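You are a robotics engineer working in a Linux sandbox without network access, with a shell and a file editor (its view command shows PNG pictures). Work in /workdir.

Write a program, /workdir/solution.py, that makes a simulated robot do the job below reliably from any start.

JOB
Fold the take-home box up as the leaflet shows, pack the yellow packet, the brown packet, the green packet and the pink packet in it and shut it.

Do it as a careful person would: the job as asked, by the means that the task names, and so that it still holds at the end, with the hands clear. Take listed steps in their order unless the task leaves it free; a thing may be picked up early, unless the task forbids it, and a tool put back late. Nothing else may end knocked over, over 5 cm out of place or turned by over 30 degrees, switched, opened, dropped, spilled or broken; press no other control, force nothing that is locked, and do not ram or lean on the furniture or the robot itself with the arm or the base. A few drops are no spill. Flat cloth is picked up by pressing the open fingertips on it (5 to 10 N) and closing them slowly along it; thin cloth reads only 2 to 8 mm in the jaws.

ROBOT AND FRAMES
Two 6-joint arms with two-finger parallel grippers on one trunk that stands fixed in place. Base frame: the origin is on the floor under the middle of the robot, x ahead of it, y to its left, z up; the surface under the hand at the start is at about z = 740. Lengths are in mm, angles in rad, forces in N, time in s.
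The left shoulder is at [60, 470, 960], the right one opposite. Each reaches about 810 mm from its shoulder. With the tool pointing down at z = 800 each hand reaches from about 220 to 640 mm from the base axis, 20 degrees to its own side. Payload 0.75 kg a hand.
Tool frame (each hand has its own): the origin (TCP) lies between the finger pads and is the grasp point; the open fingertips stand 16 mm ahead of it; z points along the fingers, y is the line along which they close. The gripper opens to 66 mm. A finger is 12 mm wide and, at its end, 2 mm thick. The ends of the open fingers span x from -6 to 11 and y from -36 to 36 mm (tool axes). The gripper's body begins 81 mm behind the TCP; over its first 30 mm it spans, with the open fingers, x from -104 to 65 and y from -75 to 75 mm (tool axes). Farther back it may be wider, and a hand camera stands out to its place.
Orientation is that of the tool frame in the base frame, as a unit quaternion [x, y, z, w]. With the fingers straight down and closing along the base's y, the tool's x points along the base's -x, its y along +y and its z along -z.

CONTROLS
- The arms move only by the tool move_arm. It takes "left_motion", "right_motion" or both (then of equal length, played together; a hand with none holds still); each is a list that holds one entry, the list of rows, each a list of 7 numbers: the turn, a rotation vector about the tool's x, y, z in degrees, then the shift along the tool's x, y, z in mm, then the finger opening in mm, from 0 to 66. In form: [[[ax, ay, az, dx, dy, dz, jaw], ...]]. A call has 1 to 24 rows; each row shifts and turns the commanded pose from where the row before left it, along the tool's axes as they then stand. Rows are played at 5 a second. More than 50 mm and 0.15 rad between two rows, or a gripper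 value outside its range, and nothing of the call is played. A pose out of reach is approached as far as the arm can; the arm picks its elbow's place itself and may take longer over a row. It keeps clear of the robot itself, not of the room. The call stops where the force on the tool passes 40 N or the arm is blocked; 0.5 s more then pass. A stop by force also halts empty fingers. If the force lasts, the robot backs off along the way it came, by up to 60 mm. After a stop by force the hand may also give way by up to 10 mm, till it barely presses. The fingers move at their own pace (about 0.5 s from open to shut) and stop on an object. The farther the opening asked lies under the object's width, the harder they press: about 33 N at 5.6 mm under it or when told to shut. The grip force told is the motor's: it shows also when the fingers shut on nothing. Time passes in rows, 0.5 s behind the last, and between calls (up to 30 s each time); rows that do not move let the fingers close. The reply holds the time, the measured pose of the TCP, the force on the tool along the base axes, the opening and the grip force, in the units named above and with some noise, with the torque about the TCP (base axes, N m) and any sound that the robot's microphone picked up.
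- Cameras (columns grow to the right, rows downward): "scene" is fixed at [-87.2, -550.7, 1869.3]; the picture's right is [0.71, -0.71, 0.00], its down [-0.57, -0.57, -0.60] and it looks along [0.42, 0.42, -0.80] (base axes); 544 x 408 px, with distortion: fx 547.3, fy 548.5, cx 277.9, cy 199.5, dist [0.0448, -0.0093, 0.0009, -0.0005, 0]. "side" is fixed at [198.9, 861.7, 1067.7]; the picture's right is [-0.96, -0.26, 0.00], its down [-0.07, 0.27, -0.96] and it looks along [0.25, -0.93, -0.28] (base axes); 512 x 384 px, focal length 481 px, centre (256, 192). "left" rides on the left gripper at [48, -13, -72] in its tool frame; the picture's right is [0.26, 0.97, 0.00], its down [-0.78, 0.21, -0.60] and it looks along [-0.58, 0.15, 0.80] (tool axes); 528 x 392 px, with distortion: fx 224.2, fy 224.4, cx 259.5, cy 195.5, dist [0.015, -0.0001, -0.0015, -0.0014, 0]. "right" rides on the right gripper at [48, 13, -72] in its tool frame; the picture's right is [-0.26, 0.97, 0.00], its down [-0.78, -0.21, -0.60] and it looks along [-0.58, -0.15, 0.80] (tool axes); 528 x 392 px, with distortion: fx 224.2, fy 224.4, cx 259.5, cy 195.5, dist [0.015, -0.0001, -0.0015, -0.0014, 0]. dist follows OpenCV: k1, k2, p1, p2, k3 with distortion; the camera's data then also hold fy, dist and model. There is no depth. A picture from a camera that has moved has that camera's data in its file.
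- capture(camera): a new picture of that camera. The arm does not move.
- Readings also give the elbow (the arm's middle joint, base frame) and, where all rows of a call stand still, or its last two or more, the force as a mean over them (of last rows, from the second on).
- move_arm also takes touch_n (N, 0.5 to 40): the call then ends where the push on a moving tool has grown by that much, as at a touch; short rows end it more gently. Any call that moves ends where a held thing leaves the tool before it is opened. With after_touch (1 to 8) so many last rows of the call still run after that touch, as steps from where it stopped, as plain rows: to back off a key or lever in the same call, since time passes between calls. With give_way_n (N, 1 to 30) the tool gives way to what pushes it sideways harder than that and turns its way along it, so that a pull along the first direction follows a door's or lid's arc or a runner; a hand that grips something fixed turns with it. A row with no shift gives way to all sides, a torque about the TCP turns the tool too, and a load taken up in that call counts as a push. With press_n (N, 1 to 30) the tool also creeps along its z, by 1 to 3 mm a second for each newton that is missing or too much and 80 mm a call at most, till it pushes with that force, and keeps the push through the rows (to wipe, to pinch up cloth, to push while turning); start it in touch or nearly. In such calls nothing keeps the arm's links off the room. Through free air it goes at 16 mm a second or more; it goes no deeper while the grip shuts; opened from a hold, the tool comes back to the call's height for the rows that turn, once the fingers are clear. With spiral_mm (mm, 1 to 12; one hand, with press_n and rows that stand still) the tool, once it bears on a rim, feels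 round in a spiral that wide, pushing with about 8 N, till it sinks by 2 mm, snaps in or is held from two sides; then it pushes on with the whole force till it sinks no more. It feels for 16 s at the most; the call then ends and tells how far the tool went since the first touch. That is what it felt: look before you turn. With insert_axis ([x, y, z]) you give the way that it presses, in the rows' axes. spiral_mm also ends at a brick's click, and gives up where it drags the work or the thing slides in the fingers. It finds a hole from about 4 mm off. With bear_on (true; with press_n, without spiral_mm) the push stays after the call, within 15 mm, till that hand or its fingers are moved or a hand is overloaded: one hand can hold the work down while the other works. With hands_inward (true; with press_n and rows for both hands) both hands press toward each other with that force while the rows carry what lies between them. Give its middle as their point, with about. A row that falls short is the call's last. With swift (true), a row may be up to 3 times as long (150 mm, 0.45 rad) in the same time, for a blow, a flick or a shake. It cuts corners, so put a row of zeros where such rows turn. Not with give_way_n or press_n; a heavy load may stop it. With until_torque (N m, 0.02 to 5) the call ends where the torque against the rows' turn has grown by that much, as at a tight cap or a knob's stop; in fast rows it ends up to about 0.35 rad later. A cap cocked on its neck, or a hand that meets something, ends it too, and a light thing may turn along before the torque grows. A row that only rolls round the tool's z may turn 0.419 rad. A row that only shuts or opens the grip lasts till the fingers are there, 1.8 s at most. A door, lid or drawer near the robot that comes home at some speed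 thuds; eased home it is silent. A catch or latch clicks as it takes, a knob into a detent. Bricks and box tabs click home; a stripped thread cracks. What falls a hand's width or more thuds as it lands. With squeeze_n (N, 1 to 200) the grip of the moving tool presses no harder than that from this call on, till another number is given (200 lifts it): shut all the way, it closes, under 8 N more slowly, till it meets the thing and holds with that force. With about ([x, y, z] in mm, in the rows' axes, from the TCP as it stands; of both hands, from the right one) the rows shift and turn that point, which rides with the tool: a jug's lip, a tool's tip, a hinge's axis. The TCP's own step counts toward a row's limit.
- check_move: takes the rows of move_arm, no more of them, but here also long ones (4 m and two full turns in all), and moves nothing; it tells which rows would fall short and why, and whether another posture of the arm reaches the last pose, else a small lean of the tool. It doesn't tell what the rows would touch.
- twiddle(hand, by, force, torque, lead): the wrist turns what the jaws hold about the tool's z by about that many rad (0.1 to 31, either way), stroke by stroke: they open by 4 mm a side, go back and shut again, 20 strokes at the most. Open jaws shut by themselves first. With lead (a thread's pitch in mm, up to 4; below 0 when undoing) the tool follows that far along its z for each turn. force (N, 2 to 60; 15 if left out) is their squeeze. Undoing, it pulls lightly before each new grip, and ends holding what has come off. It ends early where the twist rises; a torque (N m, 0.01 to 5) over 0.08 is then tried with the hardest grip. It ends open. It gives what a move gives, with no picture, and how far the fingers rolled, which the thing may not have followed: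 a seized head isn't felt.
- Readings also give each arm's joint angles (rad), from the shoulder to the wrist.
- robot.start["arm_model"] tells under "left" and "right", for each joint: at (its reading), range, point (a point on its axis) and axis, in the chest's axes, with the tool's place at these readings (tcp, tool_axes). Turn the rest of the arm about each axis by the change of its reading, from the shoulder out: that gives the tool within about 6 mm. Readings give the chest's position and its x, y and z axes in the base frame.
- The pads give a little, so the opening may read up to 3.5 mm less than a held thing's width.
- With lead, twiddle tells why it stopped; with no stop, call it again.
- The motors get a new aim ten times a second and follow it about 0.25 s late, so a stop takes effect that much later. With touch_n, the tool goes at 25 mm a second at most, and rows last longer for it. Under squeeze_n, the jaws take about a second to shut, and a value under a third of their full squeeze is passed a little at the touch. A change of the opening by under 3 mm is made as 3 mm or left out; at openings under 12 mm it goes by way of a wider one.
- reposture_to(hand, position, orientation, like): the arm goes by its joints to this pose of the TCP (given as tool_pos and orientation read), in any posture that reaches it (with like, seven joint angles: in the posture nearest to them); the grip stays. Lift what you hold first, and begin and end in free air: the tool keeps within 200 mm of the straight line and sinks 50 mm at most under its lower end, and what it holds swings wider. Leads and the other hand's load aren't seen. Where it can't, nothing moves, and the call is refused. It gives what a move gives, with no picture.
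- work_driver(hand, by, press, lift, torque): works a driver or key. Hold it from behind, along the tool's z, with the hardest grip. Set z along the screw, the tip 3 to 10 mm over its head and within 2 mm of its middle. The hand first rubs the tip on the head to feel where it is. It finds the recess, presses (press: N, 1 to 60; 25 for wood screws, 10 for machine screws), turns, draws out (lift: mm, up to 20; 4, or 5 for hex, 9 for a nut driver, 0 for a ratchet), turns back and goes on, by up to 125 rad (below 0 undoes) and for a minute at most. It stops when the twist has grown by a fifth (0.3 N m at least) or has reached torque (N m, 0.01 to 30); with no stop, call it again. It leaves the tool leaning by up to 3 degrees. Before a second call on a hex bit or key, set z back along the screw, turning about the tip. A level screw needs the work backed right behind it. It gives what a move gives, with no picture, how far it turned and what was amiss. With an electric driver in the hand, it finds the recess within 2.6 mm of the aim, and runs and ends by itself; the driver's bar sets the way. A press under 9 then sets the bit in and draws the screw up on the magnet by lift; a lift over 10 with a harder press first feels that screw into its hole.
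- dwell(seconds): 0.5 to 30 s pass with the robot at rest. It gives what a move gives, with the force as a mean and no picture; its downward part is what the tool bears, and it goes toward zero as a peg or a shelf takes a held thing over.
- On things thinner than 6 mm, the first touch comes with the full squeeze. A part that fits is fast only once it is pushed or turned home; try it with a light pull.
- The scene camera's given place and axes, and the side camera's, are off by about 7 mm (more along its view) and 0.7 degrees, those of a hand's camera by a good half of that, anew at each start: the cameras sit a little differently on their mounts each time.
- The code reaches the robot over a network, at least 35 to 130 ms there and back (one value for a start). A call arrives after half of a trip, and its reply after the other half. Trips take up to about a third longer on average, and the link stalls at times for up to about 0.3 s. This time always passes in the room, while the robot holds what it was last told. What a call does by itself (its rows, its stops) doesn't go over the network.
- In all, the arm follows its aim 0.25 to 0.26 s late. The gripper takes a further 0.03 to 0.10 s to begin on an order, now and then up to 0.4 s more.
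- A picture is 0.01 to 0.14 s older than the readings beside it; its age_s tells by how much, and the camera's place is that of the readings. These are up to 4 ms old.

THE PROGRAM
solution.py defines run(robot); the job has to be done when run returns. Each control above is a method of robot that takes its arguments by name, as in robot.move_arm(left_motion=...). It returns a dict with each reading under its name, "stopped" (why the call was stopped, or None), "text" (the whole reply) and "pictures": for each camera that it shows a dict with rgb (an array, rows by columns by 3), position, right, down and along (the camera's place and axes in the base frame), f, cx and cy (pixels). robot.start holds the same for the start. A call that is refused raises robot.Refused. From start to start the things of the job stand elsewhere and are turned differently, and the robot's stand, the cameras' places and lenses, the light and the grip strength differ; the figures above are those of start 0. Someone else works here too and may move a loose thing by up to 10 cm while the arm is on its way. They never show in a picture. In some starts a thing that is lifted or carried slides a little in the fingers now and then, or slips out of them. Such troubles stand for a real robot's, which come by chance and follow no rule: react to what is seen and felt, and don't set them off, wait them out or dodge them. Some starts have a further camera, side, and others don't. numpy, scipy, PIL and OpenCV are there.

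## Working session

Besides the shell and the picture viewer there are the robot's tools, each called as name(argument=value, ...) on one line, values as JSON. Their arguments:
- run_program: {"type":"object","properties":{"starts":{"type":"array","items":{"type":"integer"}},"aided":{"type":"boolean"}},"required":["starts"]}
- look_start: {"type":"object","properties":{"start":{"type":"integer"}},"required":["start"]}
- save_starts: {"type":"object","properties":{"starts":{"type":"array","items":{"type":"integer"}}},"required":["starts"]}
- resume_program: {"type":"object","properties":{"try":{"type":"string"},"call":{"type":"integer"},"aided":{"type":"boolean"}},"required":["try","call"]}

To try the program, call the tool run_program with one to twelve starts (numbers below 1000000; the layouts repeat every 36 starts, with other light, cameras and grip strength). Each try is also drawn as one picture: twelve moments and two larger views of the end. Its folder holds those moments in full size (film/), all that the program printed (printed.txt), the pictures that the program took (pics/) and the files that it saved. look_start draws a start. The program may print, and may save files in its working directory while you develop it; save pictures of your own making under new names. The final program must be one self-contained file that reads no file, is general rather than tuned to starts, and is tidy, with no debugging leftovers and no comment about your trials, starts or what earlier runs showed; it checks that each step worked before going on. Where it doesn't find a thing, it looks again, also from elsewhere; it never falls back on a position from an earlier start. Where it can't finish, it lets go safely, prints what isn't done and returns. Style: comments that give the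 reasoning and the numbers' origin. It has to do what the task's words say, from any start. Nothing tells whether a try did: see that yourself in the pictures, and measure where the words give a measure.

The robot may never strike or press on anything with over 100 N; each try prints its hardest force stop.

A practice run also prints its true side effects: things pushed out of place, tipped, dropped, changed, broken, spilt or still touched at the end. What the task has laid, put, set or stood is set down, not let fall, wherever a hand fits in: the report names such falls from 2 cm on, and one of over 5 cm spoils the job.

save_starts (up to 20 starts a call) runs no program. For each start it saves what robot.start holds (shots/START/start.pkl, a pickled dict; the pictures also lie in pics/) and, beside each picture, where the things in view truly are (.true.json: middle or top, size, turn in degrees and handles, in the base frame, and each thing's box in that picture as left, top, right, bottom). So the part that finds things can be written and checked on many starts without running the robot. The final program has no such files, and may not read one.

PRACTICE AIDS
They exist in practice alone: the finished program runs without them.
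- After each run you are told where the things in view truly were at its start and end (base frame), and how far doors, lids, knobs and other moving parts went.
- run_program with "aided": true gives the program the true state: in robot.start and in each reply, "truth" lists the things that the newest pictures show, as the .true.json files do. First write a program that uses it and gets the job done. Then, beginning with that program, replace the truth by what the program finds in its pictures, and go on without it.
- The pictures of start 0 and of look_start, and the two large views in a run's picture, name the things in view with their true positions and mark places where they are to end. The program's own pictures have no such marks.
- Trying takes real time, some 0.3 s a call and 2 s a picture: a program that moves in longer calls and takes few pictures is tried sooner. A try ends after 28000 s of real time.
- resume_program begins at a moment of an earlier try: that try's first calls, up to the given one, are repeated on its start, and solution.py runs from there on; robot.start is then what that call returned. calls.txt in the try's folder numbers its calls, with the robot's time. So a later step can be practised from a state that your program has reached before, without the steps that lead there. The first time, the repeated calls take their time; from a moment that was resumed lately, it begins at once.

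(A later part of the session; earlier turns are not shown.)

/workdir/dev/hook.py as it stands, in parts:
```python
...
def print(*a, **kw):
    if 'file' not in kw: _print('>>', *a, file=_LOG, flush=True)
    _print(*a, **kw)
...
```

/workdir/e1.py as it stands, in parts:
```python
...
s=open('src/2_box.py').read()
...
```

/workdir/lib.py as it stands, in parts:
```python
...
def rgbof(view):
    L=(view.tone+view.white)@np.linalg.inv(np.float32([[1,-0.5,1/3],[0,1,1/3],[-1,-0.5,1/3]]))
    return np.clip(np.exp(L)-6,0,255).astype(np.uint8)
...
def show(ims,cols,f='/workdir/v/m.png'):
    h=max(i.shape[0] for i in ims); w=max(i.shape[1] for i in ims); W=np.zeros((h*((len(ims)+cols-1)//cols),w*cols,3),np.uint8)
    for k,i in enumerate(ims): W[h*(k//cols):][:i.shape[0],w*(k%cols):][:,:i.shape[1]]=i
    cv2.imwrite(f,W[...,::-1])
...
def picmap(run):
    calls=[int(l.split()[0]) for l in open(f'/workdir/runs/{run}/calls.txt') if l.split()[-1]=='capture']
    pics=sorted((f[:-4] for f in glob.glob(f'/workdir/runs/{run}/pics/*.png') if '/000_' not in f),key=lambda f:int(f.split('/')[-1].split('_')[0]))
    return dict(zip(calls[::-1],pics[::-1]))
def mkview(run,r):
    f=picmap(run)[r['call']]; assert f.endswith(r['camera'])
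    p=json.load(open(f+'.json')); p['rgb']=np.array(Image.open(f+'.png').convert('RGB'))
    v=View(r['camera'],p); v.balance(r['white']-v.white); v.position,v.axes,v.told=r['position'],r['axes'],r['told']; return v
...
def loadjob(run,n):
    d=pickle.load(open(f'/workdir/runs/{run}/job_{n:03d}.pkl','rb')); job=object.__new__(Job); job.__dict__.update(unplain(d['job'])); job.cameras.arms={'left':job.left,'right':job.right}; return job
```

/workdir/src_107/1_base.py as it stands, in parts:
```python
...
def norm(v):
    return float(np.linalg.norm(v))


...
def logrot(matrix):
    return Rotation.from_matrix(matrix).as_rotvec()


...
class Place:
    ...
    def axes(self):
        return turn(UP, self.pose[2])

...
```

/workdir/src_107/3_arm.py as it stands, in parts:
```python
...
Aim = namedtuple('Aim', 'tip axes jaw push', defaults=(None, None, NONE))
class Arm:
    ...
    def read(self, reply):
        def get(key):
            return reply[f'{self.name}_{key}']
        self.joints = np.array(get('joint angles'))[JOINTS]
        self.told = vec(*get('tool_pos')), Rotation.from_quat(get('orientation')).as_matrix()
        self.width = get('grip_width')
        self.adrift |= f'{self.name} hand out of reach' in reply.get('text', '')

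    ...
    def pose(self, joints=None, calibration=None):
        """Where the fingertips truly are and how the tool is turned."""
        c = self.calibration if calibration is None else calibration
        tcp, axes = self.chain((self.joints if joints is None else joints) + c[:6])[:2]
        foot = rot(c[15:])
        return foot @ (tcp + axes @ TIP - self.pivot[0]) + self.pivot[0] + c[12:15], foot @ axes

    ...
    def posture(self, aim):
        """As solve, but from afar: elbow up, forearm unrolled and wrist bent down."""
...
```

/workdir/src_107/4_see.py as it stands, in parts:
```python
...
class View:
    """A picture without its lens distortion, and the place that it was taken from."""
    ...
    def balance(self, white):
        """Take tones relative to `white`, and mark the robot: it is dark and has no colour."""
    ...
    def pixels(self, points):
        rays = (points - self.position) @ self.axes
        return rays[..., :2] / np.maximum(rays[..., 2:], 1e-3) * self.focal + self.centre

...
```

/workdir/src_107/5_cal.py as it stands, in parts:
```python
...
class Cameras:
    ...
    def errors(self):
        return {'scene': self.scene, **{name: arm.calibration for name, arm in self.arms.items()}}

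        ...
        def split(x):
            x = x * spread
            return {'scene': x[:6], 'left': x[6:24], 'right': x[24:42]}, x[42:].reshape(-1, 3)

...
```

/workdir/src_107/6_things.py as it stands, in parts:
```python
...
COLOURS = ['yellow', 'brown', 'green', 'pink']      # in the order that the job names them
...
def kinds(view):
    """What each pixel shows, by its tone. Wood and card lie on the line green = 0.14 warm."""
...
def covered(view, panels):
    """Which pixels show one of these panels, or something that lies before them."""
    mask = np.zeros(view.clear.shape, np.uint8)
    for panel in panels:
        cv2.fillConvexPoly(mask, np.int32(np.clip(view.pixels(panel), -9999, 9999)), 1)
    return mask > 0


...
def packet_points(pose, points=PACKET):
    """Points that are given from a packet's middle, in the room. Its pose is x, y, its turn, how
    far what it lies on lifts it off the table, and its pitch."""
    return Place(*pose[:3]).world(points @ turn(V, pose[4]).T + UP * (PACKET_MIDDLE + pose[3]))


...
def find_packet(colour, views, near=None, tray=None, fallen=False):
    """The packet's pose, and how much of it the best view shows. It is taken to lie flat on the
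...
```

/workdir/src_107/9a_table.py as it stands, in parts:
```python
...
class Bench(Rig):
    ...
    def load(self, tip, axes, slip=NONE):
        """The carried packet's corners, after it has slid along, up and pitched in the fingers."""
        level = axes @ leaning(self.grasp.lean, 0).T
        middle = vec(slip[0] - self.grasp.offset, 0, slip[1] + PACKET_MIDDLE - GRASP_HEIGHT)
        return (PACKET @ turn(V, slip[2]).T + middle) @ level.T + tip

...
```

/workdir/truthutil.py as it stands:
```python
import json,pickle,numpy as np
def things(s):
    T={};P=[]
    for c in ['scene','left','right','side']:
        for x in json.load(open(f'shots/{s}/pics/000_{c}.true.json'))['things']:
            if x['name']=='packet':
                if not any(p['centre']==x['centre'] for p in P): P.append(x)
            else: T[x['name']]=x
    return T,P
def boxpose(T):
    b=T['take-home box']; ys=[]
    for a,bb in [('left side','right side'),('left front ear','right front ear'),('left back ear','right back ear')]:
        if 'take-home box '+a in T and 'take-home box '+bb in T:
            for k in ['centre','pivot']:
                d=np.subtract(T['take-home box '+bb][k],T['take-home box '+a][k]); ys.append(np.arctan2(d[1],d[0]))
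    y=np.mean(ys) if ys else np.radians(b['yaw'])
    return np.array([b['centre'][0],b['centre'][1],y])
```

run_program(starts=[7256], aided=true)

```text
start 7256: the program ran to its end; ended at 443 s after 248 calls; force stops 0; side effects: take home box is still touched; picture: runs/109_start7256/film.png
truly, at the start (base frame, mm): take-home box middle [392.0, 44.0, 741.0], turned 4.0 degrees; packet middle [287.0, -279.0, 752.0], turned 111.0 degrees; take-home box inside top [392.0, 46.0, 743.0], turned 4.0 degrees; packet middle [634.0, -286.0, 752.0], turned 125.0 degrees; packet middle [405.0, -251.0, 752.0], turned 139.0 degrees; packet middle [524.0, -243.0, 752.0], turned -102.0 degrees; take-home box left side middle [279.0, 36.0, 741.0], turned to 0.0 degrees (shut 90.0, open 0.0); take-home box back wall middle [385.0, 152.0, 741.0], turned to -0.0 degrees (shut 90.0, open 0.0); take-home box front wall middle [400.0, -64.0, 741.0], turned to -0.0 degrees (shut 90.0, open 0.0); take-home box left back ear middle [272.0, 144.0, 741.0], turned to 0.0 degrees (shut 90.0, open 0.0); take-home box left front ear middle [287.0, -74.0, 741.0], turned to -0.0 degrees (shut 90.0, open 0.0); take-home box wall top middle [401.0, -89.0, 741.0], turned to -0.0 degrees (shut 90.0, open 0.0); take-home box right side middle [505.0, 52.0, 741.0], turned to 0.0 degrees (shut 90.0, open 0.0); take-home box inner wall middle [403.0, -113.0, 741.0], turned to 0.0 degrees (shut 90.0, open 0.0); take-home box right back ear middle [498.0, 159.0, 741.0], turned to 0.0 degrees (shut 90.0, open 0.0); take-home box right front ear middle [513.0, -58.0, 741.0], turned to -0.0 degrees (shut 90.0, open 0.0)
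truly, at the end (base frame, mm): take-home box middle [377.0, 6.0, 741.0], turned 2.0 degrees; packet middle [287.0, -279.0, 752.0], turned 111.0 degrees; take-home box inside top [377.0, 7.0, 743.0], turned 2.0 degrees; packet middle [634.0, -286.0, 752.0], turned 125.0 degrees; packet middle [403.0, -256.0, 752.0], turned -165.0 degrees; packet middle [524.0, -243.0, 752.0], turned -102.0 degrees; take-home box back wall middle [373.0, 114.0, 741.0], turned to 0.1 degrees (shut 90.0, open 0.0); take-home box left back ear middle [305.0, 88.0, 764.0], turned to 85.6 degrees (shut 90.0, open 0.0); take-home box right back ear middle [442.0, 94.0, 764.0], turned to 85.2 degrees (shut 90.0, open 0.0); take-home box inner wall middle [383.0, -133.0, 786.0], turned to 0.7 degrees (shut 90.0, open 0.0); take-home box left side middle [285.0, 2.0, 763.0], turned to 86.5 degrees (shut 90.0, open 0.0); take-home box right side middle [470.0, 9.0, 763.0], turned to 87.0 degrees (shut 90.0, open 0.0); take-home box wall top middle [382.0, -120.0, 766.0], turned to 27.1 degrees (shut 90.0, open 0.0); take-home box front wall middle [382.0, -100.0, 752.0], turned to 29.8 degrees (shut 90.0, open 0.0); take-home box left front ear middle [315.0, -83.0, 765.0], turned to 84.9 degrees (shut 90.0, open 0.0); take-home box right front ear middle [446.0, -77.0, 764.0], turned to 84.6 degrees (shut 90.0, open 0.0)
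truly, parts that move: take-home box left side turns from 90 (shut) to 0 (open) degrees: 0 at the start, 0 to 157.8 on the way, 86.5 at the end; take-home box back wall turns from 90 (shut) to 0 (open) degrees: -0 at the start, -0.5 to 0.2 on the way, 0.1 at the end; take-home box front wall turns from 90 (shut) to 0 (open) degrees: -0 at the start, -0 to 62.8 on the way, 29.8 at the end; take-home box left back ear turns from 90 (shut) to 0 (open) degrees: 0 at the start, -68.8 to 150.4 on the way, 85.6 at the end; take-home box left front ear turns from 90 (shut) to 0 (open) degrees: -0 at the start, -68.9 to 148.9 on the way, 84.9 at the end; take-home box wall top turns from 90 (shut) to 0 (open) degrees: -0 at the start, -0 to 55.1 on the way, 27.1 at the end; take-home box right side turns from 90 (shut) to 0 (open) degrees: 0 at the start, 0 to 160.8 on the way, 87 at the end; take-home box inner wall turns from 90 (shut) to 0 (open) degrees: 0 at the start, 0 to 14.6 on the way, 0.7 at the end
too many
STOPPED by hook
calls 248 t443 steps 16 last: fold the front wall | T[377 6 2] ns=86 nfe=85 nbe=86 fs=87 ffe=85 fbe=85 fw=30 wt=27
```

```bash
cd /workdir; grep -h "SURVEY\|STEP\|PACKET.*brown" runs/109_start7256/log.txt | cut -c1-260; cmp <(head -248 runs/109_start7256/calls.txt) <(head -248 runs/108_start7256/calls.txt); diff <(head -248 runs/109_start7256/calls.txt | awk '{print $4}') <(head -248 runs/108_start7256/calls.txt| awk '{print $4}') | head -5; ls runs/109_start7256/job_* | tail -2
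```

```text
STEP call 0 t0 find the things | 
  PACKET 14 brown [630 -289 125 0 0] 0.80 err[-4 -3 -0] z12 tilt0
  SURVEY [391.0 39.6 3.6] [-1.0 -4.4 -0.4] table [201 -430] leaflet [583 80 6] {'yellow': '[285 -281 111 0 0]', 'brown': '[630 -289 125 0 0]', 'green': '[403 -253 139 0 0]', 'pink': '[523 -245 78 0 0]'} sightings 9
STEP call 14 t20 move the green packet aside | T[392 44 4] 
  PACKET 17 brown [499 -278 78 0 0] 0.10 err[-25 -35 -0] z12 tilt0
  PACKET 19 brown [494 -275 78 0 0] 0.15 err[-30 -32 0] z12 tilt0
STEP call 29 t52 slide the blank into reach | T[392 44 4] 
  PACKET 36 brown [630 -290 124 0 0] 0.76 err[-4 -4 -1] z12 tilt0
  PACKET 50 brown [629 -290 124 0 0] 0.68 err[-5 -4 -1] z12 tilt0
STEP call 50 t88 calibrate the arms | T[404 11 1] 
STEP call 60 t101 fold the near side up | T[404 11 1] 
  PACKET 66 brown [624 -282 124 0 0] 0.42 err[-10 4 -1] z12 tilt0
  PACKET 79 brown [627 -286 124 0 0] 0.45 err[-7 -0 -1] z12 tilt0
STEP call 79 t134 fold the near side up | T[404 9 1] ns=21
  PACKET 93 brown [627 -287 123 0 0] 0.35 err[-7 -1 -2] z12 tilt0
STEP call 93 t158 slide the box into reach | T[403 9 1] ns=91 nfe=-34 nbe=-34
  PACKET 99 brown [630 -289 125 0 0] 0.78 err[-4 -3 -0] z12 tilt0
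  PACKET 113 brown [630 -289 124 0 0] 0.61 err[-4 -3 -1] z12 tilt0
STEP call 113 t188 fold the far side up | T[384 5 1] ns=91 nbe=-34
  PACKET 119 brown [626 -286 123 0 0] 0.36 err[-8 0 -2] z12 tilt0
  PACKET 132 brown [627 -286 122 0 0] 0.34 err[-7 -0 -3] z12 tilt0
STEP call 132 t219 fold the far side up | T[383 4 1] ns=91 nfe=-34 nbe=-34 fs=21
  PACKET 146 brown [627 -286 124 0 0] 0.38 err[-7 -0 -1] z12 tilt0
STEP call 146 t242 fold the far back ear in | T[383 4 1] ns=91 nfe=-34 nbe=-34 fs=92 ffe=-41 fbe=-41
  PACKET 153 brown [626 -286 122 0 0] 0.33 err[-8 0 -3] z12 tilt0
  PACKET 166 brown [627 -286 123 0 0] 0.32 err[-7 -0 -2] z12 tilt0
STEP call 166 t284 fold the near back ear in | T[382 3 1] ns=91 nfe=-34 fs=88 ffe=-41 fbe=85
  PACKET 178 brown [627 -286 123 0 0] 0.38 err[-7 -0 -2] z12 tilt0
STEP call 178 t313 fold the far front ear in | T[381 3 2] ns=89 nfe=-34 nbe=86 fs=88 ffe=-41 fbe=85
  PACKET 186 brown [627 -286 123 0 0] 0.42 err[-7 -0 -2] z12 tilt0
  PACKET 199 brown [625 -283 124 0 0] 0.43 err[-9 3 -1] z12 tilt0
  PACKET 202 brown [628 -289 123 0 0] 0.43 err[-6 -3 -2] z12 tilt0
  PACKET 205 brown [628 -288 124 0 0] 0.48 err[-6 -2 -1] z12 tilt0
STEP call 205 t364 fold the near front ear in | T[381 3 2] ns=89 nfe=-34 nbe=86 fs=87 ffe=85 fbe=85
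  PACKET 217 brown [626 -285 123 0 0] 0.38 err[-8 1 -2] z12 tilt0
  PACKET 220 brown [627 -290 122 0 0] 0.35 err[-7 -4 -3] z12 tilt0
STEP call 220 t395 fold the front wall | T[379 2 2] ns=87 nfe=85 nbe=86 fs=87 ffe=85 fbe=85
  PACKET 227 brown [626 -285 124 0 0] 0.45 err[-8 1 -1] z12 tilt0
  PACKET 241 brown [627 -285 123 0 0] 0.31 err[-7 1 -2] z12 tilt0
STEP call 241 t427 fold the front wall | T[378 5 3] ns=87 nfe=85 nbe=86 fs=87 ffe=85 fbe=85 wt=16
  PACKET 248 brown [627 -286 124 0 0] 0.44 err[-7 0 -1] z12 tilt0
STEP call 248 t443 fold the front wall | T[377 6 2] ns=86 nfe=85 nbe=86 fs=87 ffe=85 fbe=85 fw=30 wt=27
/dev/fd/63 /dev/fd/62 differ: byte 54, line 4
88d87
< move_arm
141a141
> move_arm
201,206d200
runs/109_start7256/job_241.pkl
runs/109_start7256/job_248.pkl
```

```bash
cd /workdir && sed -n 1,140p src/5_cal.py | grep -n "def view" -A32; grep -n "def look" -A45 src/7_rig.py; cat > t_v.py <<'EOF'
exec(open('lib.py').read())
run='108_start7256'; pm=picmap(run)
ims=[]
for c in map(int,sys.argv[1:]):
    f=pm[c]; p=json.load(open(f+'.json')); p['rgb']=np.array(Image.open(f+'.png').convert('RGB'))
    im=p['rgb'].copy(); cv2.putText(im,f'{c} '+f.split('/')[-1],(3,14),0,.5,(255,0,0),2); ims.append(im)
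show(ims,3)
EOF
python3 t_v.py 449 450 451 454 456 462 463 464 472 473 474 478
```

```text
19:    def view(self, camera, picture):
20-        """A view in its calibrated place. The robot must not have moved since its last reading."""
21-        view = View(camera, picture)
22-        if camera in self.arms:
23-            arm = self.arms[camera]
24-            tip, axes = arm.pose(calibration=np.zeros(18))
25-            view.told = arm.joints, (view.position - tip) @ axes, axes.T @ view.axes
26-        else:
27-            view.told = None, view.position, view.axes
28-        self.locate(view)
29-        return view
30-
31-    def locate(self, view):
32-        if view.camera in self.white:
33-            view.balance(self.white[view.camera] - view.white)
34-        view.position, view.axes = self.pose(view.camera, view.told, self.errors())
35-
36-    def errors(self):
37-        return {'scene': self.scene, **{name: arm.calibration for name, arm in self.arms.items()}}
38-
39-    def pose(self, camera, told, errors):
40-        (joints, position, axes), c = told, errors[camera]
41-        if joints is None:
42-            return position + c[:3], rot(c[3:]) @ axes
43-        tip, tool = self.arms[camera].pose(joints, c)
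44-        return tip + tool @ (position + c[6:9]), tool @ rot(c[9:12]) @ axes
45-
46-    def find_fingertips(self, views):
47-        """Note where one hand's open fingertips show: that ties its camera to them. In the
48-        lightest of several pictures they are sure to stand dark against a light ground."""
49-        view = copy.copy(views[0])
50-        light = np.max([each.tone[..., LIGHT] for each in views], axis=0)
51-        rows, columns = np.nonzero(light < -0.6)
167:    def look(self):
168-        """Update the box from new pictures."""
169-        self.views = self.capture(*(arm.name for arm in (self.left, self.right) if not arm.holding), 'scene')
170-        fits = []
171-        # If the box isn't near its last place, it has been moved: search for it in each view.
172-        for searched in [None] + self.views:
173-            box, views = copy.deepcopy(self.box), [copy.copy(view) for view in self.views]
174-            if searched:
175-                search_place(box, searched, 117, 24)
176-            quality, doubts = track(box, views, self.doubts)
177-            fits.append((quality - 0.05 * bool(searched), doubts, box))
178-            if quality > 0.55:
179-                break
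180-        self.quality, doubts, box = max(fits, key=lambda fit: fit[0])
181-        if self.quality < 0.33:
182-            raise Trouble("the box doesn't show clearly")
183-        moved = norm((box.pose - self.box.pose) * [1, 1, 2])
184-        self.box, self.doubts = box, doubts
185-        if moved > 20 and (self.left.holding or self.right.holding):
186-            raise Trouble('the box is not where it was to be held')
```

View /workdir/v/m.png

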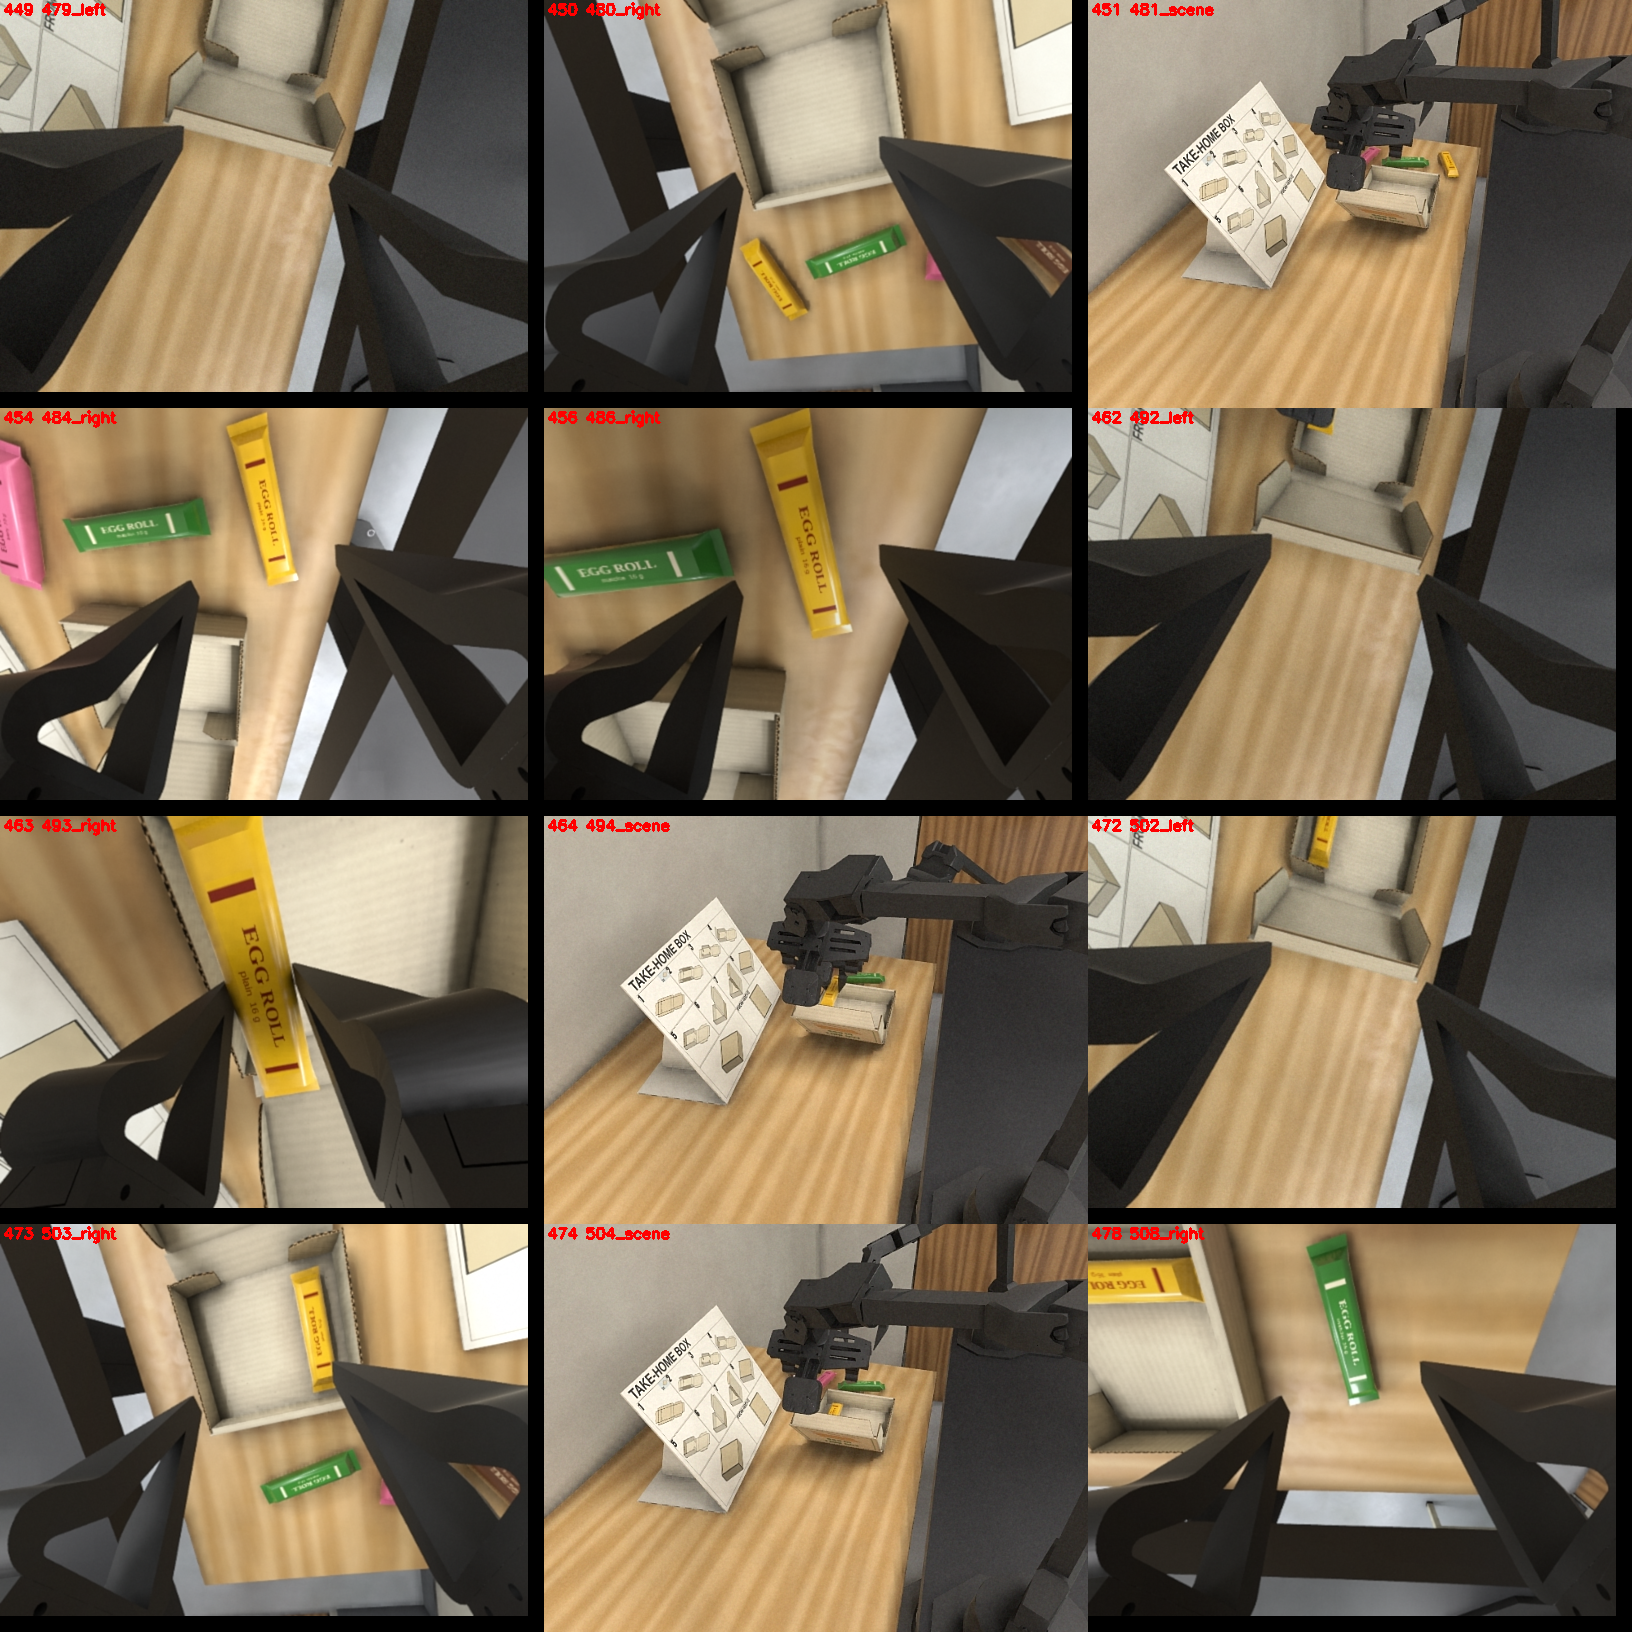

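```bash
cd /workdir && grep -n "^def sample" -A10 src/*.py; cat > t_b.py <<'EOF'
exec(open('lib.py').read())
run='108_start7256'; pm=picmap(run)
job=loadjob('109_start7256',248)
W=job.cameras.white
def mk(c):
    f=pm[c]; p=json.load(open(f+'.json')); p['rgb']=np.array(Image.open(f+'.png').convert('RGB')); cam=f.split('_')[-1]
    v=View(cam,p); v.balance(W[cam]-v.white)
    if cam=='scene': v.position,v.axes=job.cameras.pose(cam,(None,v.position,v.axes),job.cameras.errors())
    else:
        arm=job.cameras.arms[cam]
        told=[s for s in job.cameras.sightings if s[0].camera==cam][0][0].told if 0 else TOLD[cam]
        tool=v.axes@told[2].T; tip=v.position-tool@told[1]
        r=least_squares(lambda j: np.r_[(lambda t,a:(*(t-tip),*(300*logrot(a@tool.T))))(*arm.pose(j,np.zeros(18)))],arm.posture(Aim(tip,tool))[0])
        v.position,v.axes=job.cameras.pose(cam,(r.x,*told[1:]),job.cameras.errors())
    return v
TOLD={}
for f in sorted(glob.glob('runs/109_start7256/look_*.pkl')):
    for r in pickle.load(open(f,'rb'))['views']: TOLD[r['camera']]=r['told']
if __name__=='__main__':
  cs=[c for c in sorted(pm) if 240<c<490]
  groups=[]
  for c in cs:
    if groups and c==groups[-1][-1]+1: groups[-1].append(c)
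    else: groups.append([c])
  for g in groups:
    V_=[mk(c) for c in g]
    print(g,*[ (c,fmt) for c in COLOURS[1:] for fmt in [(lambda r:(r[0][:3].round(),round(float(r[1]),2)))(find_packet(c,V_,job.packets[c]))]])
EOF
python3 t_b.py
```

```text
src/4_see.py:48:def sample(image, pixels):
src/4_see.py-49-    """The image's values at an array of pixels; zero outside it."""
src/4_see.py-50-    flat = np.clip(pixels, -9, 9999).reshape(-1, 2).astype(np.float32)
src/4_see.py-51-    padded = np.resize(flat, (len(flat) // 512 + 1, 512, 2))            # remap wants a picture
src/4_see.py-52-    values = cv2.remap(image, padded, None, cv2.INTER_LINEAR).reshape(-1, *image.shape[2:])
src/4_see.py-53-    return values[:len(flat)].reshape(pixels.shape[:-1] + image.shape[2:])
src/4_see.py-54-
src/4_see.py-55-
src/4_see.py-56-def dots(a, b):
src/4_see.py-57-    return (a * b).sum(-1)
src/4_see.py-58-
[263, 264] ('brown', (array([ 628., -288.,  124.]), 0.48)) ('green', (array([ 405., -256., -166.]), 0.98)) ('pink', (array([ 522., -244.,   76.]), 0.98))
[274, 275, 276] ('brown', (array([ 621., -374.,   48.]), 0.01)) ('green', (array([ 405., -256., -166.]), 0.93)) ('pink', (array([ 540., -236.,   19.]), 0.01))
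[281, 282] ('brown', (array([ 627., -285.,  123.]), 0.35)) ('green', (array([ 386., -227., -133.]), 0.02)) ('pink', (array([ 546., -230.,   69.]), 0.0))
[295, 296] ('brown', (array([ 625., -285.,  124.]), 0.22)) ('green', (array([ 361., -301.,  -96.]), 0.38)) ('pink', (array([ 583., -358.,   70.]), 0.0))
[309, 310] ('brown', (array([ 623., -291.,  131.]), 0.16)) ('green', (array([ 360., -298.,  -99.]), 0.41)) ('pink', (array([406., -49., 140.]), 0.0))
[320, 321] ('brown', (array([ 550., -276.,   74.]), 0.09)) ('green', (array([ 393., -235., -135.]), 0.3)) ('pink', (array([ 517., -261.,   79.]), 0.76))
[328, 329] ('brown', (array([ 627., -285.,  124.]), 0.38)) ('green', (array([ 383., -231., -133.]), 0.09)) ('pink', (array([ 358., -307.,   88.]), 0.0))
[334, 335] ('brown', (array([ 625., -285.,  122.]), 0.31)) ('green', (array([ 390., -231., -134.]), 0.11)) ('pink', (array([ 348., -420.,   58.]), 0.0))
[347, 348] ('brown', (array([ 626., -287.,  123.]), 0.32)) ('green', (array([ 425., -239., -131.]), 0.06)) ('pink', (array([ 521., -246.,   77.]), 0.89))
[350, 351] ('brown', (array([ 622., -293.,  132.]), 0.1)) ('green', (array([ 401., -278., -201.]), 0.46)) ('pink', (array([379., -60., 106.]), 0.0))
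[353, 354] ('brown', (array([ 626., -286.,  123.]), 0.33)) ('green', (array([ 299., -431., -185.]), 0.0)) ('pink', (array([ 341., -268.,   22.]), 0.0))
[365, 366] ('brown', (array([ 627., -286.,  124.]), 0.4)) ('green', (array([ 426., -240., -134.]), 0.11)) ('pink', (array([ 521., -246.,   77.]), 0.85))
[379, 380] ('brown', (array([ 627., -286.,  123.]), 0.39)) ('green', (array([ 402., -231., -105.]), 0.22)) ('pink', (array([ 522., -243.,   78.]), 0.92))
[392, 393] ('brown', (array([ 625., -285.,  122.]), 0.34)) ('green', (array([ 395., -235.,  -92.]), 0.2)) ('pink', (array([ 522., -244.,   77.]), 0.91))
[405, 406] ('brown', (array([ 627., -286.,  123.]), 0.44)) ('green', (array([ 410., -233., -115.]), 0.18)) ('pink', (array([ 521., -246.,   77.]), 0.91))
[417, 418] ('brown', (array([ 628., -288.,  122.]), 0.43)) ('green', (array([ 393., -306.,  -94.]), 0.19)) ('pink', (array([ 522., -244.,   77.]), 0.86))
[425, 426] ('brown', (array([ 627., -286.,  124.]), 0.39)) ('green', (array([ 381., -227., -133.]), 0.02)) ('pink', (array([ 348., -385.,   78.]), 0.0))
[436, 437] ('brown', (array([ 500., -265.,   90.]), 0.05)) ('green', (array([ 390., -235., -132.]), 0.27)) ('pink', (array([ 514., -280.,   80.]), 0.66))
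[445, 446] ('brown', (array([ 505., -260.,   86.]), 0.03)) ('green', (array([ 379., -227., -115.]), 0.33)) ('pink', (array([ 515., -276.,   78.]), 0.62))
[449, 450, 451] ('brown', (array([ 642., -298.,  125.]), 0.41)) ('green', (array([ 405., -255., -166.]), 0.96)) ('pink', (array([ 521., -245.,   78.]), 0.55))
[454] ('brown', (array([498., -90.,  33.]), 0.72)) ('green', (array([ 406., -257., -166.]), 0.94)) ('pink', (array([ 522., -246.,   77.]), 0.81))
[456] ('brown', (array([ 529., -109.,   34.]), 0.17)) ('green', (array([ 405., -257., -166.]), 0.83)) ('pink', (array([ 383., -420.,  -12.]), 0.0))
[462, 463, 464, 465] ('brown', (array([ 526., -315.,  135.]), 0.06)) ('green', (array([ 401., -252., -157.]), 0.74)) ('pink', (array([ 663., -415.,   58.]), 0.0))
[472, 473, 474] ('brown', (array([ 617., -265.,  126.]), 0.32)) ('green', (array([ 405., -255., -166.]), 0.96)) ('pink', (array([ 521., -246.,   78.]), 0.53))
[478] ('brown', (array([ 535., -240.,   48.]), 0.0)) ('green', (array([ 406., -255., -166.]), 0.94)) ('pink', (array([ 703., -200.,  118.]), 0.0))
[480] ('brown', (array([ 514., -213.,   66.]), 0.0)) ('green', (array([ 406., -256., -166.]), 0.92)) ('pink', (array([404., -47., 141.]), -0.0))
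[486] ('brown', (array([ 530., -234.,   45.]), 0.0)) ('green', (array([ 414., -254., -163.]), 1.3)) ('pink', (array([501., -63.,  16.]), 0.0))
```

```bash
cd /workdir && cat > t_c.py <<'EOF'
__name__='x'
exec(open('t_b.py').read())
ims=[]
for c in (454,456,450,473):
    v=mk(c); k=kinds(v); im=rgbof(v).copy(); im2=im.copy(); im2[k['brown']]=(0,0,255)
    p,s=find_packet('brown',[v],job.packets['brown']); cv2.polylines(im2,[cv2.convexHull(np.int32(v.pixels(packet_points(p))))],True,(255,0,0),1)
    ims+= [im2]
    w,g,l=v.tone[k['brown']].T; red=.14*w-g
    print(c,s,k['brown'].sum(),[np.percentile(x,[10,50,90]) for x in (w,red,l)])
show(ims,2)
# true brown in many runs
import random
F=glob.glob('runs/10[5-7]_*/pk_*_brown.pkl')+glob.glob('runs/109_*/pk_*_brown.pkl'); random.seed(1); random.shuffle(F); n=0
for f in F:
    d=pickle.load(open(f,'rb')); t=d['truth']
    if not t or d['got'][1]<.6 or norm(d['got'][0][:2]-t['centre'][:2])>12: continue
    run=f.split('/')[1]
    try: Vs=[mkview(run,r) for r in d['views']]
    except Exception as e: continue
    for v in Vs:
        m=covered(v,[]); mask=np.zeros(m.shape,np.uint8); cv2.fillConvexPoly(mask,cv2.convexHull(np.int32(np.clip(v.pixels(packet_points(np.r_[d['got'][0],0,0][:5])),-999,999))),1)
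        sel=(mask>0)&kinds(v)['brown']
        if sel.sum()>150:
            w,g,l=v.tone[sel].T; red=.14*w-g; print(run,v.camera,sel.sum(),*[np.percentile(x,[10,50,90]) for x in (w,red,l)]); n+=1
    if n>28: break
EOF
python3 t_c.py
```

```text
454 0.715813486097567 2242 [array([0.21, 0.25, 0.52]), array([0.06, 0.09, 0.12]), array([-1.6 , -1.5 , -0.93])]
456 0.1672377089393174 1459 [array([0.13, 0.19, 0.4 ]), array([0.06, 0.07, 0.11]), array([-2.65, -2.41, -1.5 ])]
450 0.40624207237206156 1511 [array([0.28, 0.47, 0.57]), array([0.07, 0.12, 0.16]), array([-1.53, -1.22, -0.83])]
473 0.3251187219169323 1113 [array([0.24, 0.45, 0.59]), array([0.07, 0.11, 0.15]), array([-1.48, -1.19, -0.76])]
105_start180 scene 914 [0.35 0.49 0.63] [0.08 0.12 0.17] [-1.42 -1.14 -0.82]
107_start180 scene 900 [0.35 0.49 0.63] [0.08 0.13 0.17] [-1.4  -1.14 -0.83]
107_start184 scene 1096 [0.3  0.5  0.72] [0.08 0.12 0.15] [-1.34 -1.12 -0.77]
105_start178 scene 984 [0.26 0.42 0.75] [0.08 0.11 0.14] [-1.38 -1.16 -0.8 ]
105_start177 right 4240 [0.39 0.62 0.81] [0.08 0.13 0.17] [-1.55 -1.31 -0.97]
105_start177 scene 730 [0.32 0.52 0.73] [0.07 0.13 0.16] [-1.45 -1.05 -0.78]
105_start180 scene 919 [0.37 0.49 0.63] [0.08 0.13 0.17] [-1.4  -1.15 -0.82]
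107_start184 scene 1101 [0.3  0.5  0.72] [0.08 0.12 0.15] [-1.34 -1.13 -0.77]
105_start180 right 1147 [0.3  0.5  0.84] [0.07 0.11 0.15] [-1.81 -1.33 -1.  ]
107_start183 right 8492 [0.25 0.52 0.82] [0.1  0.15 0.18] [-1.57 -1.19 -0.86]
105_start7209 right 1047 [0.24 0.46 0.61] [0.09 0.17 0.22] [-1.64 -1.43 -0.88]
105_start7209 scene 404 [0.3  0.55 0.78] [0.08 0.12 0.15] [-1.39 -1.11 -0.74]
105_start176 right 777 [0.16 0.37 0.59] [0.07 0.12 0.15] [-1.44 -1.2  -0.69]
105_start176 scene 529 [0.29 0.46 0.75] [0.07 0.11 0.15] [-1.91 -1.15 -0.74]
105_start172 right 3494 [0.34 0.64 0.8 ] [0.08 0.13 0.16] [-1.37 -1.21 -0.85]
105_start172 scene 257 [0.3  0.48 0.6 ] [0.07 0.11 0.14] [-1.25 -1.11 -0.82]
106_start177 right 1931 [0.27 0.55 0.77] [0.08 0.14 0.17] [-1.28 -1.01 -0.65]
106_start177 scene 1395 [0.37 0.55 0.75] [0.08 0.13 0.16] [-1.4  -1.03 -0.72]
105_start177 scene 1109 [0.33 0.49 0.86] [0.07 0.12 0.15] [-1.66 -1.19 -0.87]
105_start180 right 10736 [0.3  0.47 0.68] [0.1  0.14 0.17] [-1.54 -1.33 -0.99]
107_start7209 scene 396 [0.31 0.55 0.78] [0.07 0.11 0.15] [-1.43 -1.11 -0.78]
107_start186 right 1637 [0.28 0.44 0.56] [0.08 0.13 0.16] [-1.37 -1.2  -0.8 ]
105_start180 right 4295 [0.25 0.48 0.72] [0.09 0.15 0.18] [-1.24 -1.09 -0.67]
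107_start7209 scene 403 [0.32 0.57 0.78] [0.07 0.12 0.15] [-1.4  -1.11 -0.76]
107_start186 right 3254 [0.25 0.51 0.6 ] [0.1  0.15 0.18] [-1.41 -1.27 -0.93]
107_start186 right 2038 [0.31 0.44 0.75] [0.09 0.14 0.15] [-1.59 -1.18 -1.01]
107_start186 right 4455 [0.24 0.49 0.68] [0.09 0.15 0.18] [-1.47 -1.23 -0.91]
105_start180 right 1372 [0.33 0.55 0.82] [0.07 0.11 0.15] [-1.75 -1.35 -1.01]
105_start170 right 2609 [0.25 0.5  0.68] [0.08 0.13 0.17] [-1.42 -1.17 -0.77]
```

View /workdir/v/m.png

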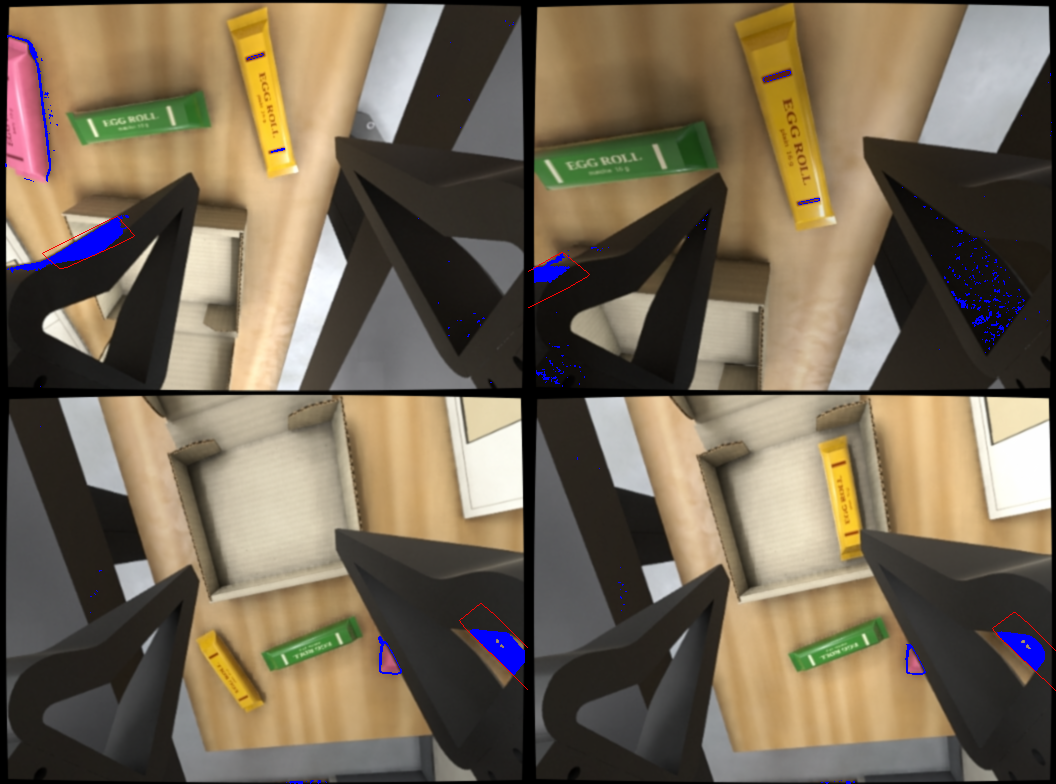

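```bash
cd /workdir && sed -n 1,47p src/4_see.py; sed -n 46,75p src/5_cal.py; grep -n "def capture" -A12 src/7_rig.py; grep -n "def finger" -B2 -A8 src/*.py
```

```text
# ------------------------------------------------------------------------------ seeing the box
# Colours are compared as logarithms, so that a camera's cast and gain become a mere offset:
# warm (red over blue), green (green over the other two) and light.

WARM, GREEN, LIGHT = range(3)
VIEW_SPREAD = (0.7, 0.002)          # mm and rad by which a calibrated view may still be off


class View:
    """A picture without its lens distortion, and the place that it was taken from."""

    def __init__(self, camera, picture):
        self.camera = camera
        self.focal = vec(picture['f'], picture.get('fy', picture['f']))
        self.centre = vec(picture['cx'], picture['cy'])
        self.position = vec(*picture['position'])
        self.axes = squared([picture['right'], picture['down'], picture['along']])
        lens = np.eye(3)
        lens[:2] = np.c_[np.diag(self.focal), self.centre]
        rgb = cv2.undistort(np.ascontiguousarray(picture['rgb'], np.uint8), lens,
                            vec(*picture.get('dist', [0] * 5)))
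        logs = np.log(cv2.GaussianBlur(rgb.astype(np.float32), (0, 0), 0.6) + 6)
        self.tone = logs @ np.float32([[1, -0.5, 1 / 3], [0, 1, 1 / 3], [-1, -0.5, 1 / 3]])
        self.clear = None
        # Until the card's own tone is known, that of the brighter part of the picture stands in.
        self.balance(np.float32([0.25, 0, np.percentile(self.tone[..., LIGHT], 92)]))

    def balance(self, white):
        """Take tones relative to `white`, and mark the robot: it is dark and has no colour."""
        self.white = white + getattr(self, 'white', 0)
        self.tone = self.tone - np.float32(white)
        warm, green, light = self.tone.transpose(2, 0, 1)
        robot = (light < -0.7 - np.clip(8 * (warm + 0.03), 0, 0.4 + 0.8 * abs(warm))) & (abs(green) < 0.15)
        robot = cv2.morphologyEx(robot.astype(np.uint8), cv2.MORPH_OPEN, np.ones((4, 4)))
        self.clear = 1 - cv2.dilate(robot, np.ones((5, 5))).astype(np.float32)
        self.clear[:3] = self.clear[-3:] = self.clear[:, :3] = self.clear[:, -3:] = 0

    def pixels(self, points):
        rays = (points - self.position) @ self.axes
        return rays[..., :2] / np.maximum(rays[..., 2:], 1e-3) * self.focal + self.centre

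    def move(self, shift, spin):
        self.position, self.axes = self.position + shift, rot(spin) @ self.axes


    def find_fingertips(self, views):
        """Note where one hand's open fingertips show: that ties its camera to them. In the
        lightest of several pictures they are sure to stand dark against a light ground."""
        view = copy.copy(views[0])
        light = np.max([each.tone[..., LIGHT] for each in views], axis=0)
        rows, columns = np.nonzero(light < -0.6)
        dark = np.c_[columns, rows]
        _, view.position, view.axes = view.told
        found = []
        for side in (vec(1, 1, 1), vec(1, -1, 1)):
            corner = view.pixels(FINGER_CORNER * side)
            # The corner's two edges run back along the fingertip's end and up the finger.
            way = sum(unit(corner - view.pixels((FINGER_CORNER + edge) * side))
                      for edge in (vec(-9, 0, 0), vec(2.5, 4.2, -10)))
            near = dark[np.linalg.norm(dark - corner, axis=1) < 30]
            if len(near):
                found.append((FINGER_CORNER * side, near[(near @ way).argmax()]))
        self.corners[view.camera] = view, found

    def add(self, box, view, slack):
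        """Fit a view, up to `slack` degrees off, to the flat blank and keep it if it fits."""
        if view.camera in self.arms:
            search_turn(box, view, slack)
        else:
            seen = copy.deepcopy(box)
            search_place(seen, view, 4.5 * slack, 3 * (slack // 6))
            view.position, view.axes = box.world(seen.local(view.position)), box.axes @ seen.axes.T @ view.axes
        white = card_tone(box, view)
        if white is None:
            return False
158:    def capture(self, *cameras):
159-        pictures = [self.robot.capture(camera=camera)['pictures'][camera] for camera in cameras]
160-        return [self.cameras.view(*each) for each in zip(cameras, pictures)]
161-
162-    def expect(self, name, angle, low, high):
163-        """Note that a crease is being moved: where it should end, and where it may."""
164-        self.box[name] = angle
165-        self.doubts[name] = low, high
166-
167-    def look(self):
168-        """Update the box from new pictures."""
169-        self.views = self.capture(*(arm.name for arm in (self.left, self.right) if not arm.holding), 'scene')
170-        fits = []
src/3_arm.py-186-
src/3_arm.py-187-
src/3_arm.py:188:def finger(axes, side, jaw, corner=False):
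src/3_arm.py-189-    """From the middle of the fingertips to the one on the given side, or to its lower corner."""
src/3_arm.py-190-    low = -TIP_HALF * np.sign(axes[2, 0]) * (corner and abs(axes[2, 0]) > 0.03)
src/3_arm.py-191-    return axes @ vec(low, np.sign(axes[:, 1] @ side) * jaw / 2, 0)
```

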